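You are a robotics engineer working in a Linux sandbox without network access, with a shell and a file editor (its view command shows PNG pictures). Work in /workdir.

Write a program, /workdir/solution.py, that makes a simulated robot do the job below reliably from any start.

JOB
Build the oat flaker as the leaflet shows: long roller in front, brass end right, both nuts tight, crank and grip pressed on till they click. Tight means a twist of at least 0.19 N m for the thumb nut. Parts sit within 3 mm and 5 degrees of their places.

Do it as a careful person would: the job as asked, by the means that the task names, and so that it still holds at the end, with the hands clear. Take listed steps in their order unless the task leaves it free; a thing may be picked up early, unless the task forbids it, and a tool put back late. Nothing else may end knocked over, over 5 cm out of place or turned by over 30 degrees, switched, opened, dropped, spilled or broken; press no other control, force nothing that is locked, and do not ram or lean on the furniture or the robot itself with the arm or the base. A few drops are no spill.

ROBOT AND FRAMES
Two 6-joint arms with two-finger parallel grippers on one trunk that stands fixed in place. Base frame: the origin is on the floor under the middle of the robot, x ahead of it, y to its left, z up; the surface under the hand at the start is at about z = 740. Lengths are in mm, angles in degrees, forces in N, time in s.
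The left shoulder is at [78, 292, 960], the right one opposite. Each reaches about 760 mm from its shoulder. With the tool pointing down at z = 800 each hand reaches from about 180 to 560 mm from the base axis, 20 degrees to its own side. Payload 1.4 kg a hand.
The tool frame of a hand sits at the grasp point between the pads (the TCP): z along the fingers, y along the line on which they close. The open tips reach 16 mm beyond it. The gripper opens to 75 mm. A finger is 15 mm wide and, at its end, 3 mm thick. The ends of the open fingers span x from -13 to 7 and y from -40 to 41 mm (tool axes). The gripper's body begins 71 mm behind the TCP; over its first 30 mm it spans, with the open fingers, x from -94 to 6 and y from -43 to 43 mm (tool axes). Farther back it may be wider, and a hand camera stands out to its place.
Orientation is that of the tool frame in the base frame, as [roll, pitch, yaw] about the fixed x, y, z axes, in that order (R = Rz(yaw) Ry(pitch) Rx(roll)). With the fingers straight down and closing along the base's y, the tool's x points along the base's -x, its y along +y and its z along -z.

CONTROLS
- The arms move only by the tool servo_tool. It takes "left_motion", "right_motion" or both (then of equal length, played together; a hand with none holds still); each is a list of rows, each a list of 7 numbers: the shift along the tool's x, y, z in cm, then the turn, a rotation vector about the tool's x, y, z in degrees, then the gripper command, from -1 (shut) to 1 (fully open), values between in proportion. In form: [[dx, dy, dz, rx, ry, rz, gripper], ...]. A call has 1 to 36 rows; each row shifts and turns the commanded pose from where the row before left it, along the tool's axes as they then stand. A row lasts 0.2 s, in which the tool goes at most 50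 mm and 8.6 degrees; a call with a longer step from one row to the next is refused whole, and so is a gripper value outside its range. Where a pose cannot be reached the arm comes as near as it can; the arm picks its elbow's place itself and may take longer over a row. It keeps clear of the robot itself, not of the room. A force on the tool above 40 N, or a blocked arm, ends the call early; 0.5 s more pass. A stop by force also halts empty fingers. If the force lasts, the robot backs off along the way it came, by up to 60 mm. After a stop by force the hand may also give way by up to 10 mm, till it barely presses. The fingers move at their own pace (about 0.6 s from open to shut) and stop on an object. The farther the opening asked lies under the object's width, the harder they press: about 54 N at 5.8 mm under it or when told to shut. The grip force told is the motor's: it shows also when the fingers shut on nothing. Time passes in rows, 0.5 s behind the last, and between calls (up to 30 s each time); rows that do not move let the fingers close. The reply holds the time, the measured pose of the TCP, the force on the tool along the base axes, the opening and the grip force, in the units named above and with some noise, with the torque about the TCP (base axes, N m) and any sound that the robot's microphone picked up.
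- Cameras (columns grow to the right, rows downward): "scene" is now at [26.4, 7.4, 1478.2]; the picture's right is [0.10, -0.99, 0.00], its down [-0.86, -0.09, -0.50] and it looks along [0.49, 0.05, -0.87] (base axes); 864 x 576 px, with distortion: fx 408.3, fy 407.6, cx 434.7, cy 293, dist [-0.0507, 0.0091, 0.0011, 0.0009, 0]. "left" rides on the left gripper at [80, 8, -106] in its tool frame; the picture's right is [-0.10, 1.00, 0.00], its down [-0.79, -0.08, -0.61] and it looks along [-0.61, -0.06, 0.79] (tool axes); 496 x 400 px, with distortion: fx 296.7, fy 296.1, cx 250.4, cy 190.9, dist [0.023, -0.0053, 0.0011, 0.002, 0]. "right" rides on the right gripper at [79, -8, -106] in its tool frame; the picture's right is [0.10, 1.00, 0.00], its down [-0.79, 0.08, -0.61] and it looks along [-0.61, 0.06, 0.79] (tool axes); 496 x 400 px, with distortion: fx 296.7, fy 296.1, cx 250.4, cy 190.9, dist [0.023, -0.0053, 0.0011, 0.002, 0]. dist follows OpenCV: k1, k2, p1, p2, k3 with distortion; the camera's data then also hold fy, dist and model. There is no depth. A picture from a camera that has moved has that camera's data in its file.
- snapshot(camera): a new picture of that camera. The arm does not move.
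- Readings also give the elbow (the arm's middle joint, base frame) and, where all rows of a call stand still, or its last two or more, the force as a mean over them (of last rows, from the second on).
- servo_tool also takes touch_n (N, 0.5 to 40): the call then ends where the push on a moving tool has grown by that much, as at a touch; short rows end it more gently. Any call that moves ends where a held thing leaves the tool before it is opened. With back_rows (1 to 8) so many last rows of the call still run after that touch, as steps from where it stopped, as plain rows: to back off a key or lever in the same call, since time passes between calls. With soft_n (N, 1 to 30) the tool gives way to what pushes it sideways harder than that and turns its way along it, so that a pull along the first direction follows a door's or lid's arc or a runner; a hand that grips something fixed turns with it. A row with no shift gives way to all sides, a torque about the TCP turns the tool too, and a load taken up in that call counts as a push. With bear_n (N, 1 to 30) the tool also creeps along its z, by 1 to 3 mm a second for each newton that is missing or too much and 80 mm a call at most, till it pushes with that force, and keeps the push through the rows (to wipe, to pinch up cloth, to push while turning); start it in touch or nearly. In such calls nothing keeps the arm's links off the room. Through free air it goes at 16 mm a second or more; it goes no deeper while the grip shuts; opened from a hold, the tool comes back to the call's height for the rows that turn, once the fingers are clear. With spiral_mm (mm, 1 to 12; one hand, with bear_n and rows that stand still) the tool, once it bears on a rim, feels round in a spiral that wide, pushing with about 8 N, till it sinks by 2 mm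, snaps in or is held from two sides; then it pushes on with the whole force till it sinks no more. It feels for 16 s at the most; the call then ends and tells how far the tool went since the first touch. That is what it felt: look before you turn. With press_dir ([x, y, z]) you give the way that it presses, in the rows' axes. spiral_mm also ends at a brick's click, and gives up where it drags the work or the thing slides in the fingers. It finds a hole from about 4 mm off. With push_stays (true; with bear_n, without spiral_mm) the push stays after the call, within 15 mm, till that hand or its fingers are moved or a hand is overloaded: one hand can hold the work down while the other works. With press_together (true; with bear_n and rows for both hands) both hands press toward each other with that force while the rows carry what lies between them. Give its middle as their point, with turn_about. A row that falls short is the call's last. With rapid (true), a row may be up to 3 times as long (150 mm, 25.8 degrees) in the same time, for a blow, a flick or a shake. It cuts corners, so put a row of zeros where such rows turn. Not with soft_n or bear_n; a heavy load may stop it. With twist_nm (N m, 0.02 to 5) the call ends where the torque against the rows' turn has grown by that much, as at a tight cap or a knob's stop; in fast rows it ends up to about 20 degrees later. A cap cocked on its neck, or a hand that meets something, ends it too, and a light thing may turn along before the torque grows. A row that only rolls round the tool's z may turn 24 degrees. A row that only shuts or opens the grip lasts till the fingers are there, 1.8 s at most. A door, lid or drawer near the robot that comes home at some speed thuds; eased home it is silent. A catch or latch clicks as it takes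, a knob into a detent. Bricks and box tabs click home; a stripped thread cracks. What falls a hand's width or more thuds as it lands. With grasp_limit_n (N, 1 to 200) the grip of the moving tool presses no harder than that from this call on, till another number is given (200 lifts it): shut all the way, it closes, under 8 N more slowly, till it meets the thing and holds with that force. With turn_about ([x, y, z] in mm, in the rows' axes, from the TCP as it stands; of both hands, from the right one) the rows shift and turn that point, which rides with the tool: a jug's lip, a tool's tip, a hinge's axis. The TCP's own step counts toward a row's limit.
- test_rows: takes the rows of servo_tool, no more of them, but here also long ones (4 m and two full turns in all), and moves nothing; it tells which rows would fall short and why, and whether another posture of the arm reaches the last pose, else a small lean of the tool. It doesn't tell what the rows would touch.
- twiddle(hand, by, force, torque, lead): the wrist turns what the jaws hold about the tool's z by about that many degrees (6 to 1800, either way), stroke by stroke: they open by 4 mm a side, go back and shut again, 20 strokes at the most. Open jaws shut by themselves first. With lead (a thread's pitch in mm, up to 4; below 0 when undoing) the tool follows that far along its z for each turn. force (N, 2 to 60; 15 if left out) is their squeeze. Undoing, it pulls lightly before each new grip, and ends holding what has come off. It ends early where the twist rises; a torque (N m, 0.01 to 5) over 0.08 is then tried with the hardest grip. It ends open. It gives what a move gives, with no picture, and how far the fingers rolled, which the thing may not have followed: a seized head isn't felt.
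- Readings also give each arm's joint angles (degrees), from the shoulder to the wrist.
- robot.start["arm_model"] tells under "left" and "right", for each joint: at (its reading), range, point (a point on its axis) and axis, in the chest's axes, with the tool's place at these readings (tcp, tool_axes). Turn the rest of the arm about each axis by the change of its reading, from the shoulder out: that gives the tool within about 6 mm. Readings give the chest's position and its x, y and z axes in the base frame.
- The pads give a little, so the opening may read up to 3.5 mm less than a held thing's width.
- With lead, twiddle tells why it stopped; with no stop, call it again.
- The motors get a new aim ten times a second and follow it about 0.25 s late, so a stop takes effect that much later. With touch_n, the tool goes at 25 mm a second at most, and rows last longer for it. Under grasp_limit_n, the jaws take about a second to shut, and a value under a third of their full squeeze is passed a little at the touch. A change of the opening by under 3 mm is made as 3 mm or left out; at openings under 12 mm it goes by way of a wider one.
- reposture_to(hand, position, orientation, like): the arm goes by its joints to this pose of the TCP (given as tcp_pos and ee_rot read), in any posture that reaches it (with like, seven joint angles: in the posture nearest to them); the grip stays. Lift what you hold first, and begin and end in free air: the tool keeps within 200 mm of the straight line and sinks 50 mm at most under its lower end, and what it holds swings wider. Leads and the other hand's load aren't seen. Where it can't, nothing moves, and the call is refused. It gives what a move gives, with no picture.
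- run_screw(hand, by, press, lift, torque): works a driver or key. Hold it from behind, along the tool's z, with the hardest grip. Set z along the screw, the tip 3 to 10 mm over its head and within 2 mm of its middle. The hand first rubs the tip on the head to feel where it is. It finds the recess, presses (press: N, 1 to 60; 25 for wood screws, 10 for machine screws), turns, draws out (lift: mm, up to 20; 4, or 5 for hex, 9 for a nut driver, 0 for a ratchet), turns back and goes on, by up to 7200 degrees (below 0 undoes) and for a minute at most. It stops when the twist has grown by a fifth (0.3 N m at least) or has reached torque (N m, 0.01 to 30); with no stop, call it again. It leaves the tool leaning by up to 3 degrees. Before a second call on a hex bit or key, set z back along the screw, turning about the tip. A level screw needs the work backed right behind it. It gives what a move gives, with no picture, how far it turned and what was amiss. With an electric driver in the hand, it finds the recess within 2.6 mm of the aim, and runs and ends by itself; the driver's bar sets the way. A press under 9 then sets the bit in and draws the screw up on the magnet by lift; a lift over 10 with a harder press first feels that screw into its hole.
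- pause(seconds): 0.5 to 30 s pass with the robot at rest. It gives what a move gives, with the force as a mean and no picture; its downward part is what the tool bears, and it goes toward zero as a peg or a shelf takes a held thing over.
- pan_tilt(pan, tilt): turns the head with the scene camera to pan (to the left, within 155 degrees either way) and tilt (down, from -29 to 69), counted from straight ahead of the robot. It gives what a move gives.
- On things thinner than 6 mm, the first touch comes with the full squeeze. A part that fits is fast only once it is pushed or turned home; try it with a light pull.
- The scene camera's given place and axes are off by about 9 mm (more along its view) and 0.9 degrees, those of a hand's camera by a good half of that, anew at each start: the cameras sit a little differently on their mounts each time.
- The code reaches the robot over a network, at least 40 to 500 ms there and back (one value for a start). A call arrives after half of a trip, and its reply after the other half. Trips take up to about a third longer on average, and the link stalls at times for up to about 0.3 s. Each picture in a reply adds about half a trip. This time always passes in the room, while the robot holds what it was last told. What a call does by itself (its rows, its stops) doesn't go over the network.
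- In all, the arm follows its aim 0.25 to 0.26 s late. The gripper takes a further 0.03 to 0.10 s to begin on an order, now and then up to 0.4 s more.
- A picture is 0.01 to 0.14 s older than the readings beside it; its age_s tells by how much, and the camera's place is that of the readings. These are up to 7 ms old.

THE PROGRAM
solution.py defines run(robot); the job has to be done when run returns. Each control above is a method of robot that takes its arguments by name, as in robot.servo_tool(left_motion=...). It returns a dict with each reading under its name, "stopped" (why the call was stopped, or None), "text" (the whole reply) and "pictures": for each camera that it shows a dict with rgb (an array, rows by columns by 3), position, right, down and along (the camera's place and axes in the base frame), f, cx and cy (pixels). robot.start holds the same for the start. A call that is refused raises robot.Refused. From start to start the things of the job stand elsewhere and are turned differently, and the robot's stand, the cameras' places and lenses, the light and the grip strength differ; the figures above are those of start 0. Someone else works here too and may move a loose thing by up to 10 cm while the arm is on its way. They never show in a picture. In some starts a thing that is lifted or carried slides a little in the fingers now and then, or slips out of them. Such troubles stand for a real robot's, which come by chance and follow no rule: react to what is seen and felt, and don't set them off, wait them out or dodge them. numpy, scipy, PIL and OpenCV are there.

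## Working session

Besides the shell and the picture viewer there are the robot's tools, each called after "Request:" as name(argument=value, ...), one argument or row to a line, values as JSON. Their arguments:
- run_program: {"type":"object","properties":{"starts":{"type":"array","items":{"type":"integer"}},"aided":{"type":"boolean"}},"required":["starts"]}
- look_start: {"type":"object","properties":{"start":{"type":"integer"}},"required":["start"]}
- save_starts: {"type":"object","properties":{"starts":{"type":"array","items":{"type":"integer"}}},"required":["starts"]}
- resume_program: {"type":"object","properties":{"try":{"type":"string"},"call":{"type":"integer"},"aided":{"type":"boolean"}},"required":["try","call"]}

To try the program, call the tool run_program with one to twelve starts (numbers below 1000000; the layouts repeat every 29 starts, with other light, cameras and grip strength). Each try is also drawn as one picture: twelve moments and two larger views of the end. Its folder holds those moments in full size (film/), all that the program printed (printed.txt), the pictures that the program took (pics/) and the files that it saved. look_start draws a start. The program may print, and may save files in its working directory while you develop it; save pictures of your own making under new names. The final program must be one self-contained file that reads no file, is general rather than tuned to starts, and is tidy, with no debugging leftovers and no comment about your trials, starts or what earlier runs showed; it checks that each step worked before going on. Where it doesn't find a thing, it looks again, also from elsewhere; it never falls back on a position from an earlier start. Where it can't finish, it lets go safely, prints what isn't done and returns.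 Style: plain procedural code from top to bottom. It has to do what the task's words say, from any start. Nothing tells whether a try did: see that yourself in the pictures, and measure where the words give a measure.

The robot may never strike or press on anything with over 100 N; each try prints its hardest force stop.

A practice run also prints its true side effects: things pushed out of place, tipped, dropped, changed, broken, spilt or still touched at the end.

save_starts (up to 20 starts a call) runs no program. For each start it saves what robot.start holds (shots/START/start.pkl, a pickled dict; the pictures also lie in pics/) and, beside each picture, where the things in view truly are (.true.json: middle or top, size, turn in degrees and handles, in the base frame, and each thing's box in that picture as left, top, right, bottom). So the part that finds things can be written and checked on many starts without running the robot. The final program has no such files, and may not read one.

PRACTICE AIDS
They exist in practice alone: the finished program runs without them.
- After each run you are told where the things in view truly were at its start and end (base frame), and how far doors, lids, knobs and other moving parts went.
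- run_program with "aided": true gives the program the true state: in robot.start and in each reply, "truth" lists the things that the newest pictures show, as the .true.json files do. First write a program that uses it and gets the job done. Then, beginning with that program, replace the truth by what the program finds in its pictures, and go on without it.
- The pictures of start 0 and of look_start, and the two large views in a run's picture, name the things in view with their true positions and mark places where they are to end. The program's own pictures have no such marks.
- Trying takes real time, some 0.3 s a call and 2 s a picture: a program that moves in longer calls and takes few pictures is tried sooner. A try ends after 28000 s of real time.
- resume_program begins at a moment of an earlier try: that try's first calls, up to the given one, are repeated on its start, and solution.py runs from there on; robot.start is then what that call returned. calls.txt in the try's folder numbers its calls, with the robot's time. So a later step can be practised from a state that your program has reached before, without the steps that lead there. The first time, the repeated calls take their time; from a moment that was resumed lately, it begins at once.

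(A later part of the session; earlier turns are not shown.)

```bash
cd /workdir && cat src/k_base.py src/l_job.py
```

```text
# ------------------------------------------------------------------ sliding the base to where both hands reach over it

ROD_OPENING = 24.0
ROD_HOLDS = ((65, 48), (85, 38), (85, 62), (105, 25), (105, 50), (105, 68))
WORK_ROOM = hull_of([box((-100, 110), (-130, 75), (0, 20))], 8.0)


def base_path(site, bend):
    """The poses that the base passes: it comes nearer first and, with a bend, goes sideways late. A small turn is made on the way,
    a large one at the site."""
    start = where("base")
    yaw, swing = heading(start[:3, 0]), wrap(heading(site[:3, 0]) - heading(start[:3, 0]))
    early = swing if abs(swing) < 35 else 0
    steps = np.linspace(0, 1, 1 + int(max(gap(start, site)[0] / 25 + 0.55, abs(early) / 10 + 0.5)))
    path = [shift(*start[:2, 3] + share ** np.array([1 / bend, bend]) * (site - start)[:2, 3], TABLE) @ turn(2, yaw + share * early) for share in steps]
    return path + [site @ turn(2, angle) for angle in np.linspace(early - swing, 0, 1 + int(abs(swing - early) / 12))[1:]]


def choose_site():
    """The place for the base and the bend of its way there with the least to clear away."""
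    def cost(site, bend):
        return abs(site[1, 3] - 50) / 70 + bend / 2 + sum(50 if name in FIXTURES else 1 + PARTS[things[name]["kind"]]["radius"] / 50
                                                          for name in in_the_way(PARTS["base"], base_path(site, bend), 18))

    return min(((shift(405, y, TABLE) @ turn(2, -90), bend) for y in range(-20, 101, 10) for bend in (1, 1.5)), key=lambda way: cost(*way))


def on_rod(grip, base):
    return shift(*apply(base, (45 * grip["side"], 0, grip["height"]))) @ grip["axes"]


def rod_grips(hand, path):
    """Ways for a hand to hold a rod, each with its shapes at the poses of the path that it can follow."""
    world, grips = surroundings(hand, ("base",), PARKED[OTHER[hand]]), []
    worlds = [bounded(world["items"] + [(PARTS["base"], T, 0.0)]) for T in path]
    for side, swing, (height, tilt) in itertools.product(BOTH, range(10, 100, 20), ROD_HOLDS):
        grip = dict(hand=hand, side=side, height=height, opening=ROD_OPENING, shapes=[],
                    axes=turn(2, -swing * SIDE[hand]) @ turn(1, -tilt) @ DOWN @ shift(1.5, 0, -5))
        grip["way"] = -STANDOFF * grip["axes"][:3, 2]
        for T, there in zip(path, worlds):
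            tool = on_rod(grip, T)
            shapes = robot_shapes(hand, tool, ROD_OPENING)
            if min(slack(hand, tool), slack(hand, shift(*grip["way"]) @ tool)) < 3 or room(shapes, there, 7) < 7:
                break
            grip["shapes"].append(shapes)
        grips.append(grip)
    return grips


def plan_slide(path):
    """Grips on the rods, and how many poses of the path they can take the base through. One hand alone only draws it a little nearer."""
    lefts, rights = (rod_grips(hand, path) for hand in HANDS)
    pairs = [(left, right) for left in lefts for right in rights if left["side"] != right["side"]]
    best, most = None, 1

    def merit(grips, count):
        return count - sum(grip["height"] for grip in grips) / 250

    for pair in sorted(pairs, key=lambda pair: -merit(pair, min(len(grip["shapes"]) for grip in pair))):
        steps = list(zip(pair[0]["shapes"], pair[1]["shapes"]))
        if best and merit(pair, len(steps)) <= merit(best, most):
            break
        count = next((k for k, (left, right) in enumerate(steps) if room(left, bounded(right), 20) < 20), len(steps))
        if count > 1 and (not best or merit(pair, count) > merit(best, most)):
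            best, most = pair, count
    if best:
        return best, most
    singles = [grip for grip in lefts + rights if len(grip["shapes"]) > 3 and gap(path[0], path[3])[0] > 40]
    if not singles:
        raise Mishap("the rods of the base cannot be reached")
    way = (path[3] - path[0])[:3, 3]
    return [min(singles, key=lambda grip: grip["height"] + (grip["axes"][:3, 2] - grip["side"] * path[0][:3, 0]) @ way)], 4


def slide_base(robot, grips, path):
    """Takes hold of the rods and slides the base along the path; it is too heavy to lift."""
    hands = [grip["hand"] for grip in grips]
    for hand, grip in zip(hands, grips):
        travel(robot, hand, outside(grip, on_rod(grip, where("base"))), ROD_OPENING)
        arms[hand]["hold"] = grip
        check_place(robot, hand, "base")
        settle(robot, hand, shift(*grip["way"]) @ on_rod(grip, where("base")), tries=1)
        settle(robot, hand, on_rod(grip, where("base")), 3.0, 3.0)
        set_opening(robot, hand, 0)
        if not 3 < arms[hand]["width"] < 8:
            raise Mishap("the fingers missed a rod")
    try:
        rows = {hand: [joint_aim(hand, on_rod(grip, blend(A, B, share))) for A, B in zip(path, path[1:]) for share in (0.25, 0.5, 0.75, 1)]
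                for hand, grip in zip(hands, grips)}
        play_joints(robot, rows)
        behind = {hand: rows[hand][-1] - joint_aim(hand, where(hand)) for hand in hands}
        play_joints(robot, {hand: [rows[hand][-1] + share * behind[hand] for share in np.linspace(0.15, 1, 7)] for hand in hands})
        relax(robot, *hands)
    finally:
        rods = {grip["side"]: apply(where(grip["hand"]), (-1.5, 0, 5)) for grip in grips}
        across = rods[1] - rods[-1] if len(rods) > 1 else 90 * where("base")[:3, 0]
        middle = np.mean([rod - side * across / 2 for side, rod in rods.items()], axis=0)
        lay("base", shift(*middle[:2], TABLE) @ turn(2, heading(across)), 3.0, 3.0)
        for hand, grip in zip(hands, grips):
            arms[hand]["exit"] = outside(grip, where(hand))
    for hand in hands[::-1]:
        set_opening(robot, hand, ROD_OPENING)
        glide(robot, hand, arms[hand]["exit"], 10)
        track_loose(look(robot, hand), "base")
        park(robot, hand)


def place_base(robot):
    """Clears a way and brings the base before the robot, front forward."""
    site, bend = choose_site()
    for _ in range(20):
        if gap(where("base"), site)[0] < 12 and gap(where("base"), site)[1] < 6:
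            belief["reserved"] = [(WORK_ROOM, where("base"))]
            things["base"]["placed"] = True
            return
        path = base_path(site, bend)
        belief["reserved"] = [(PARTS["base"], T) for T in path] + [(WORK_ROOM, site)]
        blockers = set(in_the_way(PARTS["base"], path, 18))
        if not move_aside(robot, sorted(blockers - set(FIXTURES))):
            refresh(robot)
            if blockers.issuperset(in_the_way(PARTS["base"], path, 18)):
                grips, count = plan_slide(path)
                slide_base(robot, grips, path[:count])
    raise Mishap("the base did not get to its place")


# ------------------------------------------------------------------ the steps of the leaflet

NUT_OPENING = 36.0
NUT_TORQUE = 0.33
GRIP_SEAT = shift(10.2, 0, -62.7)
CRANK_ROOM = hull_of([box((88, 290), (-70, 35), (0, 60))], 8.0)
FINGERTIPS = np.array([(x, y, 16.0) for x in (-5, 6.3) for y in (-3, 3)])


def mount(robot, kind, host, seat, gates):
    """Fetches a part and sets it down into its seat on the host."""
    fit = fetch_for(robot, kind, host, seat, gates)
    insert(robot, fit)
    let_go(robot, fit)
    check_seated(robot, fit["hand"], fit["name"], seat, Z)


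def mount_bearing(robot, side, back):
    cheek = min((name for name in things if things[name]["kind"] == "cheek"), key=lambda name: -side * things[name]["local"][0, 3])
    mount(robot, "bearing", cheek, shift(0, 18.6 * back * np.sign(things[cheek]["local"][1, 1]), 75.4), [30])


def nut_stroke(name, seat):
    """The hand that can turn a nut farthest in one go, and the tool's poses on the base for that stroke."""
    strokes = []
    for hand, tilt in itertools.product(HANDS, (0, 8, 15)):
        world = surroundings(hand, (name,), PARKED[OTHER[hand]])
        grasps = sorted((seat @ shift(z=11) @ turn(2, angle) @ DOWN @ turn(1, -tilt) @ shift(0.5, 0, -11) for angle in range(0, 360, 6)),
                        key=lambda grasp: joints_for(hand, where("base") @ grasp)[5])

        def is_good(grasp):
            T = where("base") @ grasp
            return min(slack(hand, T), slack(hand, shift(z=22) @ T) + 2) > 4 and room(robot_shapes(hand, T, NUT_OPENING), world, 2) >= 2

        runs = [list(run) for good, run in itertools.groupby(grasps, is_good) if good]
        strokes += [(len(run) - tilt / 4, hand, run) for run in runs if len(run) > 4]
    if not strokes:
        raise Mishap("there is no room to turn the %s" % name)
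    return max(strokes, key=lambda stroke: stroke[0])[1:]


def twist_felt(hand):
    return arms[hand]["torque"] @ Z


def tighten(robot, hand, end):
    """Turns a firmly held nut on, never with much more than the twist that is wanted, as far as the tool pose `end`.
    Returns whether it bore that twist."""
    for _ in range(60):
        T = where(hand)
        if gap(T, end)[1] < 4:
            return False
        play_joints(robot, {hand: [bearing_on(hand, T, T[:3, 3], 0 * Z, -1000 * (NUT_TORQUE + 0.1) * Z)] * 3})
        log("TIGHTEN", "%.2f" % twist_felt(hand), tw(inv(T) @ where(hand)), arms[hand]["force"], arms[hand]["width"])
        if twist_felt(hand) > NUT_TORQUE:
            return True
    return False


def run_down(robot, name, seat):
    """Screws a nut down, stroke by stroke, in a light grip that slips when the nut is home, and then tightens it.
    Returns the hand."""
    hand, grasps = nut_stroke(name, seat)
    hold, firm = dict(hand=hand, opening=NUT_OPENING, way=22 * Z), False
    log("STROKE", hand, len(grasps) * 6)
    reach_for(robot, name, hold, inv(things[name]["local"]) @ grasps[0])
    for _ in range(6 + 900 // len(grasps)):
        poses = [where("base") @ grasp for grasp in grasps]
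        set_opening(robot, hand, 0, 200 if firm else STIR.get("clutch", 10))
        if not 20 < arms[hand]["width"] < 27:
            raise Mishap("the fingers missed the %s" % name)
        if firm and tighten(robot, hand, poses[-1]):
            after_tight(robot, hand)
            draw_back(robot, hold)
            return hand
        if not firm:
            play_joints(robot, {hand: [bearing_on(hand, T, T[:3, 3], -1.5 * Z) for T in poses]})
        firm = twist_felt(hand) > 0.1
        log("TURNED", "%.2f" % twist_felt(hand), tw(inv(poses[-1]) @ where(hand)), arms[hand]["force"], arms[hand]["width"])
        set_opening(robot, hand, NUT_OPENING)
        reached = np.argmin([gap(T, where(hand))[1] for T in poses])
        play_joints(robot, {hand: [joint_aim(hand, T) for T in poses[reached::-1]]})
        view = look(robot, hand)
        track_loose(view, "base")
        track(view, name, name, spread((0.1, 0.1, 0.7), 0.1), EYE)
        log("NUT", tw(inv(seat) @ things[name]["local"]))
        settle(robot, hand, where("base") @ grasps[0], 1.5, 1.5)
    raise Mishap("the %s would not go tight" % name)


def screw_nut(robot, side):
    """Sets a nut on its rod and turns it down till it is tight."""
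    seat = shift(45 * side, 0, 137.9)
    if not things[spare("nut")[0]]["parent"]:
        fit = fetch_for(robot, "nut", "base", seat, [10.1], home=6.5)
        insert(robot, fit)
        let_go(robot, fit)
    name = spare("nut")[0]
    for view in views_of(robot, nearest_hand(middle_of(name)), name):
        if find_among(view, name, "base", [shift(z=height) @ seat for height in (5, 2, 8)], spread((0.7, 0.7, 1.5), 1.5)):
            return check_seated(robot, run_down(robot, name, seat), name, seat, Z)
    lose(name)
    raise Mishap("the %s is not on its rod" % name)


def find_swing(robot):
    """Looks how far the crank has swung about its shaft. Returns the picture."""
    hub = shift(*things["crank"]["local"][:3, 3] * X)
    for far, aside in ((240, 35), (280, 10), (240, 60)):
        view = look_at(robot, "right", apply(where("base"), (105, -5, 75)), far, aside)
        track_loose(view, "base")
        if find_among(view, "crank", "long", [hub @ turn(0, angle) for angle in (0, 15, 30, 45, 60, 75, 90, 105, -15, -30)],
                      spread((2, 0.4, 0.4), (6, 1.5, 1.5))):
            log("SWING", tw(inv(where("base")) @ where("crank")), "on long", tw(things["crank"]["local"]))
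            return view
    if not things["crank"]["placed"]:
        lose("crank")
    raise Mishap("the crank is not to be seen on its shaft")


def press_pose(hand, name, point, way):
    """The pose in which shut fingertips lie on a point of a part, to push it along a way with the least strain on the wrist."""
    poses = np.array([frame(point, np.cross(Y + Z, way), way) @ turn(1, dip) @ turn(0, swing) @ turn(2, roll)
                      for dip in range(-40, 41, 8) for swing in range(-40, 41, 8) for roll in range(0, 360, 20)])
    for T in poses:
        ahead = FINGERTIPS @ (way @ T[:3, :3])
        T[:3, 3] -= T[:3, :3] @ FINGERTIPS[ahead > ahead.max() - 0.5].mean(0)
    strain = [np.linalg.norm(lead_for(hand, T, point, way)[3:]) for T in poses]
    cost = pose_cost(hand, poses, 0, (-30 * way, 8 * way)) + 4 * np.array(strain) + 4 * (1 - poses[:, :3, 2] @ way)
    worlds = [surroundings(hand, skip, PARKED[OTHER[hand]]) for skip in ((), (name, things[name]["parent"]))]
    for k, in ranked(cost, 500):
        if all(room(robot_shapes(hand, shift(*way * ahead) @ poses[k], 0), worlds[int(ahead > 0)], 4) >= 4 for ahead in (-30, -12, 1)):
            return poses[k]
    raise Mishap("there is no room to press on the %s" % name)


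def touch(robot, hand, name, point, way):
    """Lays shut fingertips on a point of a part. Returns the tool's pose and that point, as they are then known."""
    grasp, point = inv(where(name)) @ press_pose(hand, name, point, way), apply(inv(where(name)), point)
    travel(robot, hand, shift(*-30 * way) @ where(name) @ grasp, 0)
    arms[hand]["hold"] = dict(opening=0)
    for before in (14, 7):
        track_loose(look(robot, hand), "base")
        settle(robot, hand, shift(*-before * way) @ where(name) @ grasp)
    glide(robot, hand, shift(*way) @ where(name) @ grasp, 2)
    return where(name) @ grasp, apply(where(name), point)


def press_home(robot, name, end):
    """Holds the work down with the left hand and presses on the end of a part with the right, ever harder, till it clicks."""
    down, along = where("base")[:3, :3] @ (0.34, 0, -0.94), -where("base")[:3, 0]
    rest, spot = touch(robot, "left", "deck", apply(where("base"), (-25, -38, 137.9)), down)
    T, point = touch(robot, "right", name, apply(where(name), end * X), along)
    play_joints(robot, {"left": [bearing_on("left", rest, spot, force * down) for force in range(3, 25, 3)]})
    log("BRACED", arms["left"]["force"], tw(inv(rest) @ where("left")), "tool", inv(where("base"))[:3, :3] @ T[:3, 2] * 10)
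    for force in range(4, 42, 3):
        if belief["clicked"] or -arms["right"]["force"] @ along > 34 or (where("right") - T)[:3, 3] @ along > 14:
            break
        play_joints(robot, {"right": [bearing_on("right", T, point, (force - less) * along) for less in (2, 1, 0, 0)]})
        log("PRESS", force, inv(where("base"))[:3, :3] @ (where("right") - T)[:3, 3], tw(inv(T) @ where("right"))[3:],
            inv(where("base"))[:3, :3] @ arms["right"]["force"], "left", arms["left"]["force"], belief["clicked"])
    for hand in HANDS[::-1]:
        relax(robot, hand)
        glide(robot, hand, arms[hand]["exit"], 6)
    loosen("long", spread((1, 0.1, 0.1), 0.1))
    track_loose(look(robot, "right"), "base", 2)
    park(robot, "left")


def click_on(robot, name, end):
    """Sees to it that a part that is on its pin has clicked home."""
    for _ in range(3):
        view = find_swing(robot)
        if name == "grip" and not find_among(view, name, "crank", [shift(out) @ GRIP_SEAT for out in (2, 0, 5, 10)], spread((2, 0.4, 0.4), 1.5)):
            lose(name)
            raise Mishap("the grip is not to be seen on its pin")
        if belief["clicked"]:
            return
        press_home(robot, name, end)
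    raise Mishap("the %s did not click" % name)


def slip_on(robot, name, host, seat, gate, **wishes):
    """Fetches a part and slips it onto its pin as far as it goes lightly."""
    fit = fetch_for(robot, name, host, seat, [gate], X, 3.0, **wishes)
    belief["clicked"] = False
    insert(robot, fit)
    let_go(robot, fit)


def mount_crank(robot):
    if not things["crank"]["parent"]:
        clear(robot, CRANK_ROOM, where("base"), "crank")
        regauge("long", nearest_alike(PARTS["long"], where("long"), where("base")))
        loosen("long", spread((1.2, 0.1, 0.1), 0.1))
        slip_on(robot, "crank", "long", shift(86), 12, likes=np.array([turn(0, angle) for angle in range(0, 91, 15)]))
    click_on(robot, "crank", 15.4)
    things["crank"]["placed"] = True


def find_bore(robot):
    """Looks at one end of the grip to tell which end has the bore."""
    point = middle_of(spare("grip")[0])
    hand = nearest_hand(point)
    aside = (heading(where("grip")[:3, 0]) - heading(point - shoulder(hand)[:3, 3]) + 90) % 180 - 90
    view = look_at(robot, hand, point, 190, np.clip(aside, -60, 60) * (abs(where("grip")[2, 0]) < 0.5))
    check_place(robot, hand, "grip")
    T = inv(camera_of(view)) @ where("grip")
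    end = 47 * (inv(T)[0, 3] > 23)
    middle, rim = (np.median(look_up(view["tone"][None], 0, pixels(view, apply(T, ring(0, (0, 0), radius, end))))[:, 0]) for radius in (2, 7.5))
    log("BORE end", end, "contrast", rim - middle, "eye", inv(T)[:3, 3])
    if (rim - middle > 0.2) == (end > 0):
        regauge("grip", where("grip") @ shift(47) @ turn(2, 180))


def mount_grip(robot):
    if not things["grip"]["parent"]:
        find_bore(robot)
        slip_on(robot, "grip", "crank", GRIP_SEAT, 17.6)
    click_on(robot, "grip", 47)
    check_seated(robot, "right", "grip", GRIP_SEAT, X)


def start_box(robot, seat, short):
    """Sets the box between the cheeks as far as a hand that holds its front wall can go under the deck."""
    seat = shift(y=-short) @ seat
    fit = fetch_for(robot, "box", "base", shift(z=3) @ seat, [106 - short], -Y)
    insert(robot, fit)
    fit["local"] = shift(y=1.0, z=-1) @ seat
    glide(robot, fit["hand"], tool_over(fit, 0), 1.5)
    let_go(robot, fit)
    put("box", "base", seat, spread((0.7, 2, 0.3), (0.3, 0.3, 1)))
    track_loose(look(robot, fit["hand"]), "base")


def slide_box(robot):
    """Starts the box from the front and pushes it to the stop bar with a fingertip on its knob."""
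    seat = shift(0, 0.9, 18.7)
    if not things["box"]["parent"]:
        start_box(robot, seat, 59.5)
    hand, way, short = nearest_hand(middle_of("base")), where("base")[:3, 1], seat[1, 3] - things["box"]["local"][1, 3]

    def tool(left):
        tip = frame(apply(where("base") @ seat, (0, -70.5 - left, 26)), np.cross(Z, way), way)
        return tip @ turn(1, 50 + 0.3 * left) @ turn(2, 90 * SIDE[hand]) @ shift(-0.6, 0, -16)

    park(robot, OTHER[hand])
    travel(robot, hand, tool(short + 18), 0)
    arms[hand]["hold"] = dict(opening=0)
    track_loose(look(robot, hand), "base")
    settle(robot, hand, tool(short + 8))
    rows = [joint_aim(hand, tool(left)) for left in np.arange(short + 5, -2, -3)]
    push = lead_for(hand, tool(0), tool(0)[:3, 3], 2.5 * way)
    play_joints(robot, {hand: rows + [rows[-1] + share * push for share in (0.3, 0.6, 1, 1, 0.5, 0)]})
    put("box", "base", shift(y=min(0, (where(hand) - tool(0))[:3, 3] @ way)) @ seat, spread(1, 0.5))
    glide(robot, hand, tool(25), 6)
    glide(robot, hand, shift(z=50) @ tool(70), 12)
    arms[hand]["exit"] = None
    check_seated(robot, hand, "box", seat, -Y)


STEPS = ([("base", place_base)]
         + [("cheek", mount, "cheek", "base", shift(45 * side, 0, 13.2), [136, 5.5]) for side in BOTH]
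         + [("bearing", mount_bearing, side, back) for back in (1, -1) for side in BOTH]
         + [("short roller", mount, "short", "base", shift(0, 18.6, 100.2), [36, 22]),
            ("long roller", mount, "long", "base", shift(0, -18.6, 100.2), [36, 22])]
         + [("keeper", mount, "keeper", "base", shift(45 * side, 0, 105.2), [32, 13.3]) for side in BOTH]
         + [("deck", mount, "deck", "base", shift(0, 0, 130.2), [20.6])]
         + [("nut", screw_nut, side) for side in BOTH]
         + [("crank", mount_crank), ("grip", mount_grip),
            ("hopper", mount, "hopper", "deck", shift(z=1.2), [6.5]),
            ("lid", mount, "lid", "hopper", shift(z=80.5), [7.5]), ("box", slide_box)])


def attempt(robot, label, step, *details):
    """Does a step, starting it anew after a mishap. Returns whether it got done."""
    for _ in range(10):
        try:
            recover(robot)
            step(robot, *details)
            return True
        except (Mishap, robot.Refused) as trouble:
            print("%s: %s" % (label, trouble))
    return False


def withdraw(robot):
    for hand in HANDS:
        park(robot, hand, 75)


def do_step(robot, step, *details):
    refresh(robot)
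    step(robot, *details)


def run(robot):
    begin(robot)
    left = list(STEPS)
    if attempt(robot, "finding the parts", survey):
        while left and attempt(robot, left[0][0], do_step, *left[0][1:]):
            left.pop(0)
    attempt(robot, "drawing back", withdraw)
    print("not done: " + ", ".join(step[0] for step in left) if left else "done")
```

```bash
cd /workdir && cat src/b_model.py src/c_arm.py src/c_parts.py src/d_belief.py
```

```text
# Each material's colours beside the table's: a tolerance and a line of (log R/G, log B/G, log G) from lit to shaded.
PALETTE = dict(paper=(0.12, (-0.05, 0.1, 0.35), (0.05, -0.05, -0.1), (0.1, -0.1, -1.0)),
               cream=(0.06, (0.02, -0.04, 0.15), (0.08, -0.14, -0.3), (0.12, -0.17, -1.2)),
               steel=(0.09, (-0.06, 0.14, 0.25), (0.03, -0.02, -0.6), (0.2, -0.2, -1.1)),
               wood=(0.1, (0.11, -0.23, 0.12), (0.33, -0.38, -0.65), (0.6, -0.7, -1.6), (0.6, -0.4, -2.3)),
               green=(0.13, (-0.2, -0.1, -0.45), (-0.42, -0.2, -1.0), (-0.15, -0.15, -2.2)),
               bronze=(0.19, (0.3, -0.3, -0.6), (0.5, -0.55, -1.0), (0.62, -1.05, -1.3), (0.85, -0.6, -2.1), (0.6, 0.0, -2.8)),
               brass=(0.13, (0.08, -0.33, 0.05), (0.3, -0.7, -0.7), (0.42, -1.1, -1.2), (0.4, -0.7, -1.9)),
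               brown=(0.13, (0.2, -0.08, -0.7), (0.4, -0.27, -1.1), (0.4, -0.22, -1.8), (0.2, 0.0, -2.6)),
               red=(0.16, (0.42, -0.12, -0.25), (0.8, -0.35, -0.8), (1.1, -0.55, -1.5), (1.1, -0.2, -2.4)))


def model(solids, holes=(), step=2.5):
    """A shape with the edges that show in pictures and coloured points on its faces.

    An edge row holds: point, direction, the normals of both faces, whether it is a facet of a round face, length.
    """
    shape = hull_of(solids, 3.0)
    rows = []
    for s in solids:
        for a, b, first, second, smooth in s["edges"]:
            a, b = s["points"][a], s["points"][b]
            length = np.linalg.norm(b - a)
            n = max(1, round(length / step))
            rows += [[*(a + (b - a) * (k + 0.5) / n), *(b - a) / length, *first, *second, smooth, length / n] for k in range(n)]
    rows = np.array(rows)
    angle = (np.arange(24)[:, None] + 0.5) * np.pi / 12
    around = rows[:, None, :3] + 0.2 * (np.cos(angle) * rows[:, None, 6:9] + np.sin(angle) * np.cross(rows[:, 3:6], rows[:, 6:9])[:, None])
    deep = depth(shape["planes"], around.reshape(-1, 3))
    inside = (deep.min(0) < 0).reshape(-1, 24)
    colours = np.array([s["colour"] for s in solids])[deep.argmin(0)].reshape(-1, 24)
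    mixed = np.array([len(set(c[i])) > 1 for c, i in zip(colours, inside)])
    rows = rows[~inside.all(1) & ((inside.sum(1) != 12) | mixed | (rows[:, 12] > 0))]
    rows = rows[np.sort(np.unique(np.round(rows[:, :3] * 2), axis=0, return_index=True)[1])]
    for axis, centre, radius, at in holes:
        P = ring(axis, centre, radius, at, 12)
        along = (np.roll(P, -1, 0) - np.roll(P, 1, 0)) / radius
        rows = np.vstack([rows, np.c_[P, along, np.zeros((12, 7)), np.full(12, radius / 2)]])
    corners = np.vstack([s["faces"][0] for s in solids])
    normals = np.vstack([s["faces"][1] for s in solids])
    paint = np.concatenate([[list(PALETTE).index(s["colour"])] * len(s["faces"][1]) for s in solids])
    area = np.linalg.norm(np.cross(corners[:, 1] - corners[:, 0], corners[:, 2] - corners[:, 0]), axis=1) / 2
    picks = np.searchsorted(np.cumsum(area), (np.arange(900) + 0.5) / 900 * area.sum())
    P = np.einsum("ni,nik->nk", np.random.default_rng(0).dirichlet(np.ones(3), 900), corners[picks])
    outer = depth(shape["planes"], P + 0.3 * normals[picks]).min(0) > 0
    return dict(shape, edge=rows, skin=P[outer], normals=normals[picks][outer], paint=paint[picks][outer], patch=area.sum() / 900,
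                sights={})


# ------------------------------------------------------------------ the arms

DOWN = turn(1, 180)
UPPER_ARM, FOREARM, WRIST = 264.0, 252.2, 74.0
TOOL = shift(44.0, 0, 166.3)
JOINT_AXES = (2, 1, 1, 1, 0, 2)
LINKS = (None, shift(20), shift(z=UPPER_ARM), shift(z=FOREARM), shift(z=WRIST), EYE)
JOINT_LOW = np.array([-125, -70, 16, -69, -83, -113.0])
JOINT_HIGH = np.array([125, 113, 150, 97, 83, 113.0])
STIFFNESS = np.radians([80, 80, 80, 10, 10, 10]) * 1000
FRICTION = np.array([0.25, 0.45, -0.45, 0.3, 0.25, 0.2])
MOUNT = {"right": np.array([[0.0976, -0.7872, -0.6089, 79.5], [0.9952, 0.0772, 0.0597, -7.8],
                            [0.0, -0.6118, 0.791, -105.8], [0, 0, 0, 1]])}
MOUNT["left"] = np.diag([1, -1, 1, 1.0]) @ MOUNT["right"] @ np.diag([-1, 1, 1, 1.0])


def shoulder(hand):
    return shift(60, 300 * SIDE[hand], 960)


def chain(hand, q):
    """The frames of the six joints and of the tool."""
    frames, T = [], shoulder(hand)
    for link, axis, angle in zip(LINKS, JOINT_AXES, q):
        T = (T if link is None else T @ link) @ turn(axis, angle)
        frames.append(T)
    return frames + [T @ TOOL]


def joints_for(hand, T):
    """Joint angles, elbow up, that bring the tool to T or stretch the arm toward it. T may be an array of poses."""
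    x, y, z = (T[..., k, 3] - T[..., k, :3] @ TOOL[:3, 3] - shoulder(hand)[k, 3] for k in range(3))
    yaw = np.arctan2(y, x)
    c, s = np.cos(yaw), np.sin(yaw)
    across = [c * T[..., 1, k] - s * T[..., 0, k] for k in range(3)]
    pitch = np.arctan2(c * T[..., 0, 2] + s * T[..., 1, 2], T[..., 2, 2])
    out, up = np.hypot(x, y) - 20 - WRIST * np.sin(pitch), z - WRIST * np.cos(pitch)
    elbow = np.arccos(np.clip((out ** 2 + up ** 2 - UPPER_ARM ** 2 - FOREARM ** 2) / (2 * UPPER_ARM * FOREARM), -1, 1))
    lift = np.arctan2(out, up) - np.arctan2(FOREARM * np.sin(elbow), UPPER_ARM + FOREARM * np.cos(elbow))
    swing, roll = -np.arcsin(np.clip(across[2], -1, 1)), np.arctan2(across[0], across[1])
    return wrap(np.degrees(np.stack([yaw, lift, elbow, pitch - lift - elbow, swing, roll], -1)))


FINGER_SECTIONS = ((16.0, -5.0, 6.3, 3.0), (0.0, -18.5, 7.2, 5.0), (-13.0, -30.0, 7.8, 7.0),
                   (-42.0, -62.0, 8.5, 19.0), (-56.0, -94.0, 9.0, 25.0), (-70.0, -94.0, 9.0, 26.0))


def finger_shape(side):
    cuts = [[(x, side * y, z) for x in (back, front) for y in (0, thick)] for z, back, front, thick in FINGER_SECTIONS]
    return hull_of([solid(a + b) for a, b in zip(cuts, cuts[1:])], 3.0)


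FINGERS = {side: finger_shape(side) for side in (1, -1)}
PALM = hull_of([box((-95, 9), 46, (-101, -68)), rod(2, (-44, 0), 32, (-200, -101), n=12)], 6.0)
LENS = hull_of([box(17, 17, (-30, 4))], 6.0)
STALK = hull_of([solid([(x + a, y, z + b) for x, z in ((-15, -150), (85, -120)) for a, b in ((0, 0), (3, 12), (1, -6))
                        for y in (-14, 14)])], 6.0)
WRIST_MOTOR = hull_of([rod(0, (0, 0), 34, (-36, 98), n=12)], 8.0)
WRIST_LINK = hull_of([box((-38, 70), 40, (-36, 45))], 8.0)
FOREARM_LINK = hull_of([box((-45, 35), 32, (0, FOREARM))], 12.0)
UPPER_LINK = hull_of([box(45, 45, (-40, UPPER_ARM + 40))], 30.0)


def finger_shapes(T, width):
    return [(FINGERS[side], T @ shift(y=side * width / 2), 0.0) for side in FINGERS]


def robot_shapes(hand, T, width):
    """The solid parts of a hand and its arm, each with its pose and the berth it is given."""
    frames = chain(hand, joints_for(hand, T))
    return finger_shapes(T, width) + [
        (PALM, T, 4.0), (LENS, T @ MOUNT[hand], 5.0), (STALK, T, 5.0), (WRIST_LINK, frames[3] @ turn(2, 180), 10.0),
        (WRIST_MOTOR, frames[3] @ shift(z=WRIST) @ turn(2, 180), 10.0), (FOREARM_LINK, frames[2], 10.0)]


# ------------------------------------------------------------------ the parts
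# Each part has the axes of the finished flaker: x to the right, y to the back, z up.

BOTH = (-1, 1)
X, Y, Z = np.eye(3)
ROUGH, LOOSE = 2.0, 4.0


def span(side, a, b):
    return sorted((side * a, side * b))


def walls(levels, thick, colour):
    """A square funnel through levels of (height, half length, half width)."""
    found = []
    for pair in zip(levels, levels[1:]):
        for s in BOTH:
            for along in BOTH:
                found.append(solid([((s, u)[::along][0] * (x - d), (s, u)[::along][1] * (y - d), z)
                                    for z, x, y in pair for d in (0, thick) for u in BOTH], colour))
    return found


def resting(shape, down):
    """The pose in which a shape lies on z = 0, over the origin, with about this side down."""
    planes = ConvexHull(shape["points"]).equations
    way = -(planes[:, :3] @ shape["centre"] + planes[:, 3]) / np.maximum(planes[:, :3] @ down, 1e-9)
    up = -down if shape["spin"] is not None else -planes[way.argmin(), :3]
    T = inv(frame(shape["centre"], np.cross(up, X if abs(up[0]) < 0.7 else Y), up))
    return shift(z=-apply(T, shape["points"])[:, 2].min()) @ T


def flat(width, axis, *centres, fault=0.0):
    """Places where a part can be pinched along an axis. From a fault of ROUGH on, that is only good for moving it;
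    from LOOSE on, the part shifts in the fingers."""
    return [(np.array(centre, float), axis, width, fault) for centre in centres]


def around(width, axis, *centres, angles=range(0, 180, 15), fault=0.0):
    """Places where something round can be pinched from all sides."""
    return [pinch for a in angles for pinch in flat(width, apply(turn(axis, a), np.eye(3)[(axis + 2) % 3]), *centres, fault=fault)]


def askew(width, axis, *centres, angle=22):
    """Pinches that meet a part at an angle, so that it turns as the fingers shut."""
    return [pinch for side in BOTH for pinch in flat(width, apply(turn(2, side * angle), axis), *centres, fault=LOOSE)]


def part(solids, holes=(), centre=None, downs=(-Z,), usual=1, spin=None, twin=None, pinches=(), step=2.5):
    """A part's shape with the sides it can lie on (`downs`, of which the first `usual` are likely),
    the axis it is round about (`spin`) and the axis of a half turn that changes nothing (`twin`)."""
    shape = model(solids, holes, step)
    shape.update(centre=shape["mid"] if centre is None else np.array(centre, float), usual=usual, spin=spin, pinches=pinches,
                 twins=[EYE] if twin is None else [EYE, turn(twin, 180)])
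    spins = [EYE] if spin is None else [turn(spin, a) for a in range(0, 360, 15)]
    return dict(shape, rests=[resting(shape, down) for down in downs], alike=np.array([A @ B for A in shape["twins"] for B in spins]))


def roller(end, **more):
    solids = [rod(0, (0, 0), 18, (-30.8, 30.8), "steel"), *[rod(0, (0, 0), 3.9, span(s, 30.8, 72), "steel") for s in BOTH], *end]
    shape = part(solids, centre=(0, 0, 0), spin=0, pinches=flat(36, Y, (0, 0, 0), (-16, 0, 0), (16, 0, 0)), **more)
    return dict(shape, rests=[shift(z=28), shift(z=18)])


PARTS = dict(
    base=part([box(88.2, 68.8, (0, 13.2), "green"), box(35.6, 68.3, (13.2, 18.7), "wood"),
               *[box(span(s, 54.4, 87.9), 68.3, (13.2, 18.7), "wood") for s in BOTH],
               *[box(span(s, 35.6, 54.4), span(t, 55.3, 68.3), (13.2, 18.7), "wood") for s in BOTH for t in BOTH],
               box(29.5, (51, 60.4), (18.7, 30.1), "wood"), *[rod(2, (45 * s, 0), 2.85, (13.2, 148), "steel") for s in BOTH]],
              centre=(0, 0, 15)),
    cheek=part([box(8.9, 55, (0, 75), "wood"), box(8.9, 10.2, (75, 105), "wood"),
                *[box(8.9, span(s, 27, 55), (75, 105), "wood") for s in BOTH]], [(2, (0, 0), 3.5, 105)],
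               downs=(-Z, X, Y, Z), twin=2,
               pinches=flat(18, X, *[(0, y, z) for y in (0, 20, 40) for z in (15, 40, 62)], (0, 0, 90), (0, 41, 90))
               + flat(28, Y, (0, 41, 92), fault=ROUGH) + flat(20.4, Y, (0, 0, 92), fault=ROUGH)),
    bearing=part([box(12.6, 4.3, (0, 7.7), "bronze"), *[box(12.6, span(s, 4.3, 7.83), (0, 30), "bronze") for s in BOTH],
                  *[box(span(s, 9.5, 12.6), span(t, 7.83, 11.05), (0, 30), "bronze") for s in BOTH for t in BOTH]],
                 downs=(-Z, X, Y, Z), twin=2, step=1.5,
                 pinches=flat(25.2, X, (0, 0, 15), (0, 0, 20)) + flat(22.1, Y, (0, 0, 15), fault=ROUGH) + flat(30, Z, (0, 0, 15), fault=ROUGH)
                 + askew(33, X, (0, 0, 15), angle=30) + askew(33, Y, (0, 0, 15), angle=30)),
    short=roller([], twin=2),
    long=roller([rod(0, (0, 0), 3.9, (72, 98), "brass")]),
    keeper=part([box(8.95, 55, (13.3, 25), "brown"), *[box(8.9, span(s, 14.85, 22.45), (0, 13.3), "brown") for s in BOTH]],
                [(2, (0, 0), 3.5, 25)], centre=(0, 0, 17), downs=(-Z, X, Z), twin=2,
                pinches=flat(18, X, *[(0, y, 19) for y in (0, 19, 38, 48)]) + flat(11.7, Z, (0, 0, 19), (0, 38, 19), fault=ROUGH)
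                + around(21, 1, *[(0, y, 19) for y in (0, 35, 47)], angles=(30, 45, 60, 120, 135, 150), fault=LOOSE)),
    deck=part([*[box(span(s, 23.5, 60), 55, (0, 7.7), "green") for s in BOTH], *[box(23.5, span(s, 17.6, 55), (0, 7.7), "green") for s in BOTH]],
              [(2, (45 * s, 0), 3.7, 7.7) for s in BOTH], twin=2,
              pinches=flat(36.5, X, *[(41.75, y, 4.5) for y in (-9, 0, 9)]) + flat(37.4, Y, *[(x, 36.3, 4.5) for x in (-13, 0, 13)])
              + askew(45, X, (41.75, 0, 4.5)) + askew(46, Y, (0, 36.3, 4.5))),
    nut=part([rod(2, (0, 0), 12.25, (0, 16), "brass")], downs=(-Z, X), spin=2, step=1.5,
             pinches=flat(24.5, Y, (0, 0, 9)) + flat(16, Z, (0, 0, 8), fault=ROUGH)),
    crank=part([rod(0, (0, 0), 11, (0, 15.4), "red"), box((0, 9.65), 7.25, (-71, -7), "red"), rod(0, (0, -62.7), 3.7, (9.65, 27.8), "steel")],
               [(0, (0, 0), 5.3, 0)], centre=(7, 0, -27), downs=(-Y, Y, -X, X), usual=2,
               pinches=flat(15.4, X, (7.7, 0, 0)) + flat(9.65, X, (4.8, 0, -24), (4.8, 0, -40)) + flat(22, Y, (7.7, 0, 0)) + flat(14.5, Y, (4.8, 0, -30))),
    grip=part([rod(0, (0, 0), 10.6, (0, 47), "brown")], downs=(-X, -Z), usual=2, spin=0, step=2.0, pinches=flat(21.2, Y, (24, 0, 0), (34, 0, 0))),
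    hopper=part(walls([(0, 21.2, 16), (6.5, 21.2, 16)], 3, "cream") + walls([(6.5, 24.7, 18.5), (24.1, 24.7, 18.5), (70.1, 48, 43), (88, 48, 43)], 3, "cream"),
                centre=(0, 0, 53), downs=(-Z, X, Y, Z), twin=2,
                pinches=flat(3, X, *[(46.5, y, 80) for y in (-24, 0, 24)]) + flat(3, Y, *[(x, 41.5, 80) for x in (-28, 0, 28)])
                + flat(49.4, X, (0, 0, 14)) + flat(37, Y, (0, 0, 14))
                + askew(18, X, (46.5, -8, 82), (46.5, 8, 82)) + askew(18, Y, (-12, 41.5, 82), (12, 41.5, 82))),
    lid=part([box(44.3, 39.3, (0, 7.5), "wood"), box(50, 45, (7.5, 13.2), "wood"), rod(2, (0, 0), 7.6, (13.2, 23.9), "brown"),
              rod(2, (0, 0), 10.9, (23.9, 34), "brown")], centre=(0, 0, 9), twin=2, pinches=around(21.8, 2, (0, 0, 28))),
    box=part([box(35, 50.1, (0, 3.4), "wood"), *walls([(3.4, 35, 50.1), (45, 35, 50.1)], 3.85, "wood"),
              rod(1, (0, 26), 5, (-59.3, -50.1), "brown"), rod(1, (0, 26), 7.7, (-67.8, -59.3), "brown")], centre=(0, -3, 18), downs=(-Z, X, -X),
             pinches=flat(3.85, X, *[(33.1 * s, y, 35) for s in BOTH for y in (-30, 0, 30)]) + flat(3.85, Y, (0, 48.2, 35), (0, -48.2, 40))
             + around(15.4, 1, (0, -63.5, 26))),
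    rack=part([box(58.3, 50.2, (0, 5.8), "wood"), *[box(span(s, 45.4, 55.3), y, z, "wood") for s in BOTH for y, z in (
        (50.2, (5.8, 24)), (31.2, (24, 30.6)), ((39.6, 50.2), (24, 30.6)), ((-50.2, -39.6), (24, 30.6)))]], twin=2),
    leaflet=part([solid([(x, y + d, z) for x in (-218, 218) for y, z in ((0, 0), (154, 268)) for d in (0, 3)], "paper")], step=8.0))
PARTS["leaflet"].update(rests=[shift(y=-77)], yaws=(-130, -50))


# ------------------------------------------------------------------ what is known, and how well
# One Kalman filter holds the errors of both arms, the place of the scene camera and the pose of every thing.
# An arm's errors: six joint offsets, the sag of three joints, twists at the tool and at the foot, and a
# twist that changes as the arm moves.

WANDER = spread(0.6, 0.15)
ARM_SPREAD = np.concatenate([np.radians([0.4, 0.4, 0.3, 1.9, 1.3, 1.9]), np.radians([0.4, 0.3, 0.4]), spread(1.0, 0.25),
                             spread((7.5, 1.5, 1.2), (0.25, 0.4, 0.3)), WANDER])
ARM_USUAL = np.zeros(27)
ARM_USUAL[[1, 3, 17, 19]] = np.radians(0.9), np.radians(-0.5), 1.3, np.radians(-1.0)

arms = {}
things = {}
belief = dict(cov=np.zeros((0, 0)), white={}, phantoms=[])


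def new_block(sd):
    n = len(belief["cov"])
    belief["cov"] = np.pad(belief["cov"], (0, len(sd)))
    belief["cov"][n:, n:] = np.diag(sd ** 2)
    return slice(n, n + len(sd))


def add_thing(name, kind):
    things[name] = dict(kind=kind, parent=None, local=EYE, found=False, placed=False, fell=False, vouched=False, out=None,
                        block=new_block(spread(1, 1)))


def true_pose(hand, reading):
    """Where the tool really is for a reading, and how that depends on the arm's errors."""
    error = arms[hand]["error"]
    q = joints_for(hand, reading)
    frames = chain(hand, q)
    out = np.array([np.cos(np.radians(q[0])), np.sin(np.radians(q[0])), 0]) / 1000
    weight = apply(reading, (-35, 0, -110))
    load = np.array([(weight - frames[j][:3, 3]) @ out for j in (1, 2, 3)]) * (1.6, 1.6, 1.0)
    load[0] += (frames[2][:3, 3] - frames[1][:3, 3]) @ out
    bent = chain(hand, q + np.degrees(error[:6] + np.r_[0, error[6:9] * load, 0, 0]))
    foot = shoulder(hand)
    tool = bent[-1] @ inv(frames[-1]) @ reading @ twist(error[9:15] + error[21:])
    back = inv(tool)
    joints = np.array([adjoint(back @ F)[:, 3 + axis] for F, axis in zip(bent, JOINT_AXES)]).T
    slope = np.hstack([joints, joints[:, 1:4] * load, np.eye(6), adjoint(back @ foot), np.eye(6)])
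    return foot @ twist(error[15:21]) @ inv(foot) @ tool, slope


def reading_for(hand, goal):
    reading = goal
    for _ in range(4):
        reading = reading @ inv(true_pose(hand, reading)[0]) @ goal
    return reading


def estimate(name):
    """The pose of a thing or a hand, and how it depends on all that is estimated."""
    slope = np.zeros((6, len(belief["cov"])))
    if name is None:
        return EYE, slope
    if name in HANDS:
        T, slope[:, arms[name]["block"]] = true_pose(name, arms[name]["reading"])
        return T, slope
    thing = things[name]
    T, slope = estimate(thing["parent"])
    slope = adjoint(inv(thing["local"])) @ slope
    slope[:, thing["block"]] += np.eye(6)
    return T @ thing["local"], slope


def where(name):
    if name is None:
        return EYE
    if name in HANDS:
        return arms[name]["tool"]
    return where(things[name]["parent"]) @ things[name]["local"]


def relative(name, to):
    """The pose of one thing in another's frame, and its slope."""
    (A, slope_a), (B, slope_b) = estimate(to), estimate(name)
    T = inv(A) @ B
    return T, slope_b - adjoint(inv(T)) @ slope_a


def loosen(name, sd, axes=EYE):
    """Adds doubt to a thing's pose; `axes` is the frame of `sd` within the thing."""
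    block = things[name]["block"]
    belief["cov"][block, block] += adjoint(axes) @ np.diag(sd ** 2) @ adjoint(axes).T


def put(name, parent, local, sd, axes=EYE):
    """Forgets where a thing was and sets it anew."""
    thing = things[name]
    thing.update(parent=parent, local=local)
    belief["cov"][thing["block"], :] = belief["cov"][:, thing["block"]] = 0
    loosen(name, sd, axes)


def upright(T, point):
    """The frame at a point within T that has the room's axes."""
    return inv(T) @ shift(*apply(T, point))


def attach(name, parent):
    """Lets a thing ride on another parent from now on."""
    local, slope = relative(name, parent)
    change = np.eye(len(belief["cov"]))
    change[things[name]["block"]] = slope
    belief["cov"] = change @ belief["cov"] @ change.T
    things[name].update(parent=parent, local=local)


def regauge(name, T):
    """Takes T, in which a thing looks the same, for its pose."""
    thing, cov = things[name], belief["cov"]
    change = inv(where(name)) @ T
    cov[thing["block"], :] = adjoint(inv(change)) @ cov[thing["block"], :]
    cov[:, thing["block"]] = cov[:, thing["block"]] @ adjoint(inv(change)).T
    thing["local"] = thing["local"] @ change


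def root_of(name):
    parent = things[name]["parent"]
    return root_of(parent) if parent in things else name


def learn(slope, miss, noise):
    """The filter's update for a measurement that misses what was expected by `miss`."""
    cov = belief["cov"]
    gain = np.linalg.solve(slope @ cov @ slope.T + noise, slope @ cov).T
    step = gain @ miss
    cov = cov - gain @ slope @ cov
    belief["cov"] = (cov + cov.T) / 2
    for hand, arm in arms.items():
        arm["error"] = arm["error"] + step[arm["block"]]
        arm["tool"] = true_pose(hand, arm["reading"])[0]
    for thing in things.values():
        thing["local"] = thing["local"] @ twist(step[thing["block"]])


def expect(name, local, sd, axes=EYE):
    """Learns that a thing has about this pose on its parent; `axes` is the frame of `sd` within the thing."""
    T, slope = relative(name, things[name]["parent"])
    back = adjoint(inv(axes))
    learn(back @ slope, back @ untwist(inv(T) @ local), np.diag(sd ** 2))


def note_reading(hand, reading):
    arm = arms[hand]
    kept = np.exp(-np.abs(joints_for(hand, reading) - joints_for(hand, arm["reading"])).max() / 40)
    wander = slice(arm["block"].stop - 6, arm["block"].stop)
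    arm["error"][-6:] *= kept
    belief["cov"][wander, :] *= kept
    belief["cov"][:, wander] *= kept
    belief["cov"][wander, wander] += (1 - kept ** 2) * np.diag(WANDER ** 2)
    arm["reading"] = reading
    arm["tool"] = true_pose(hand, reading)[0]
```

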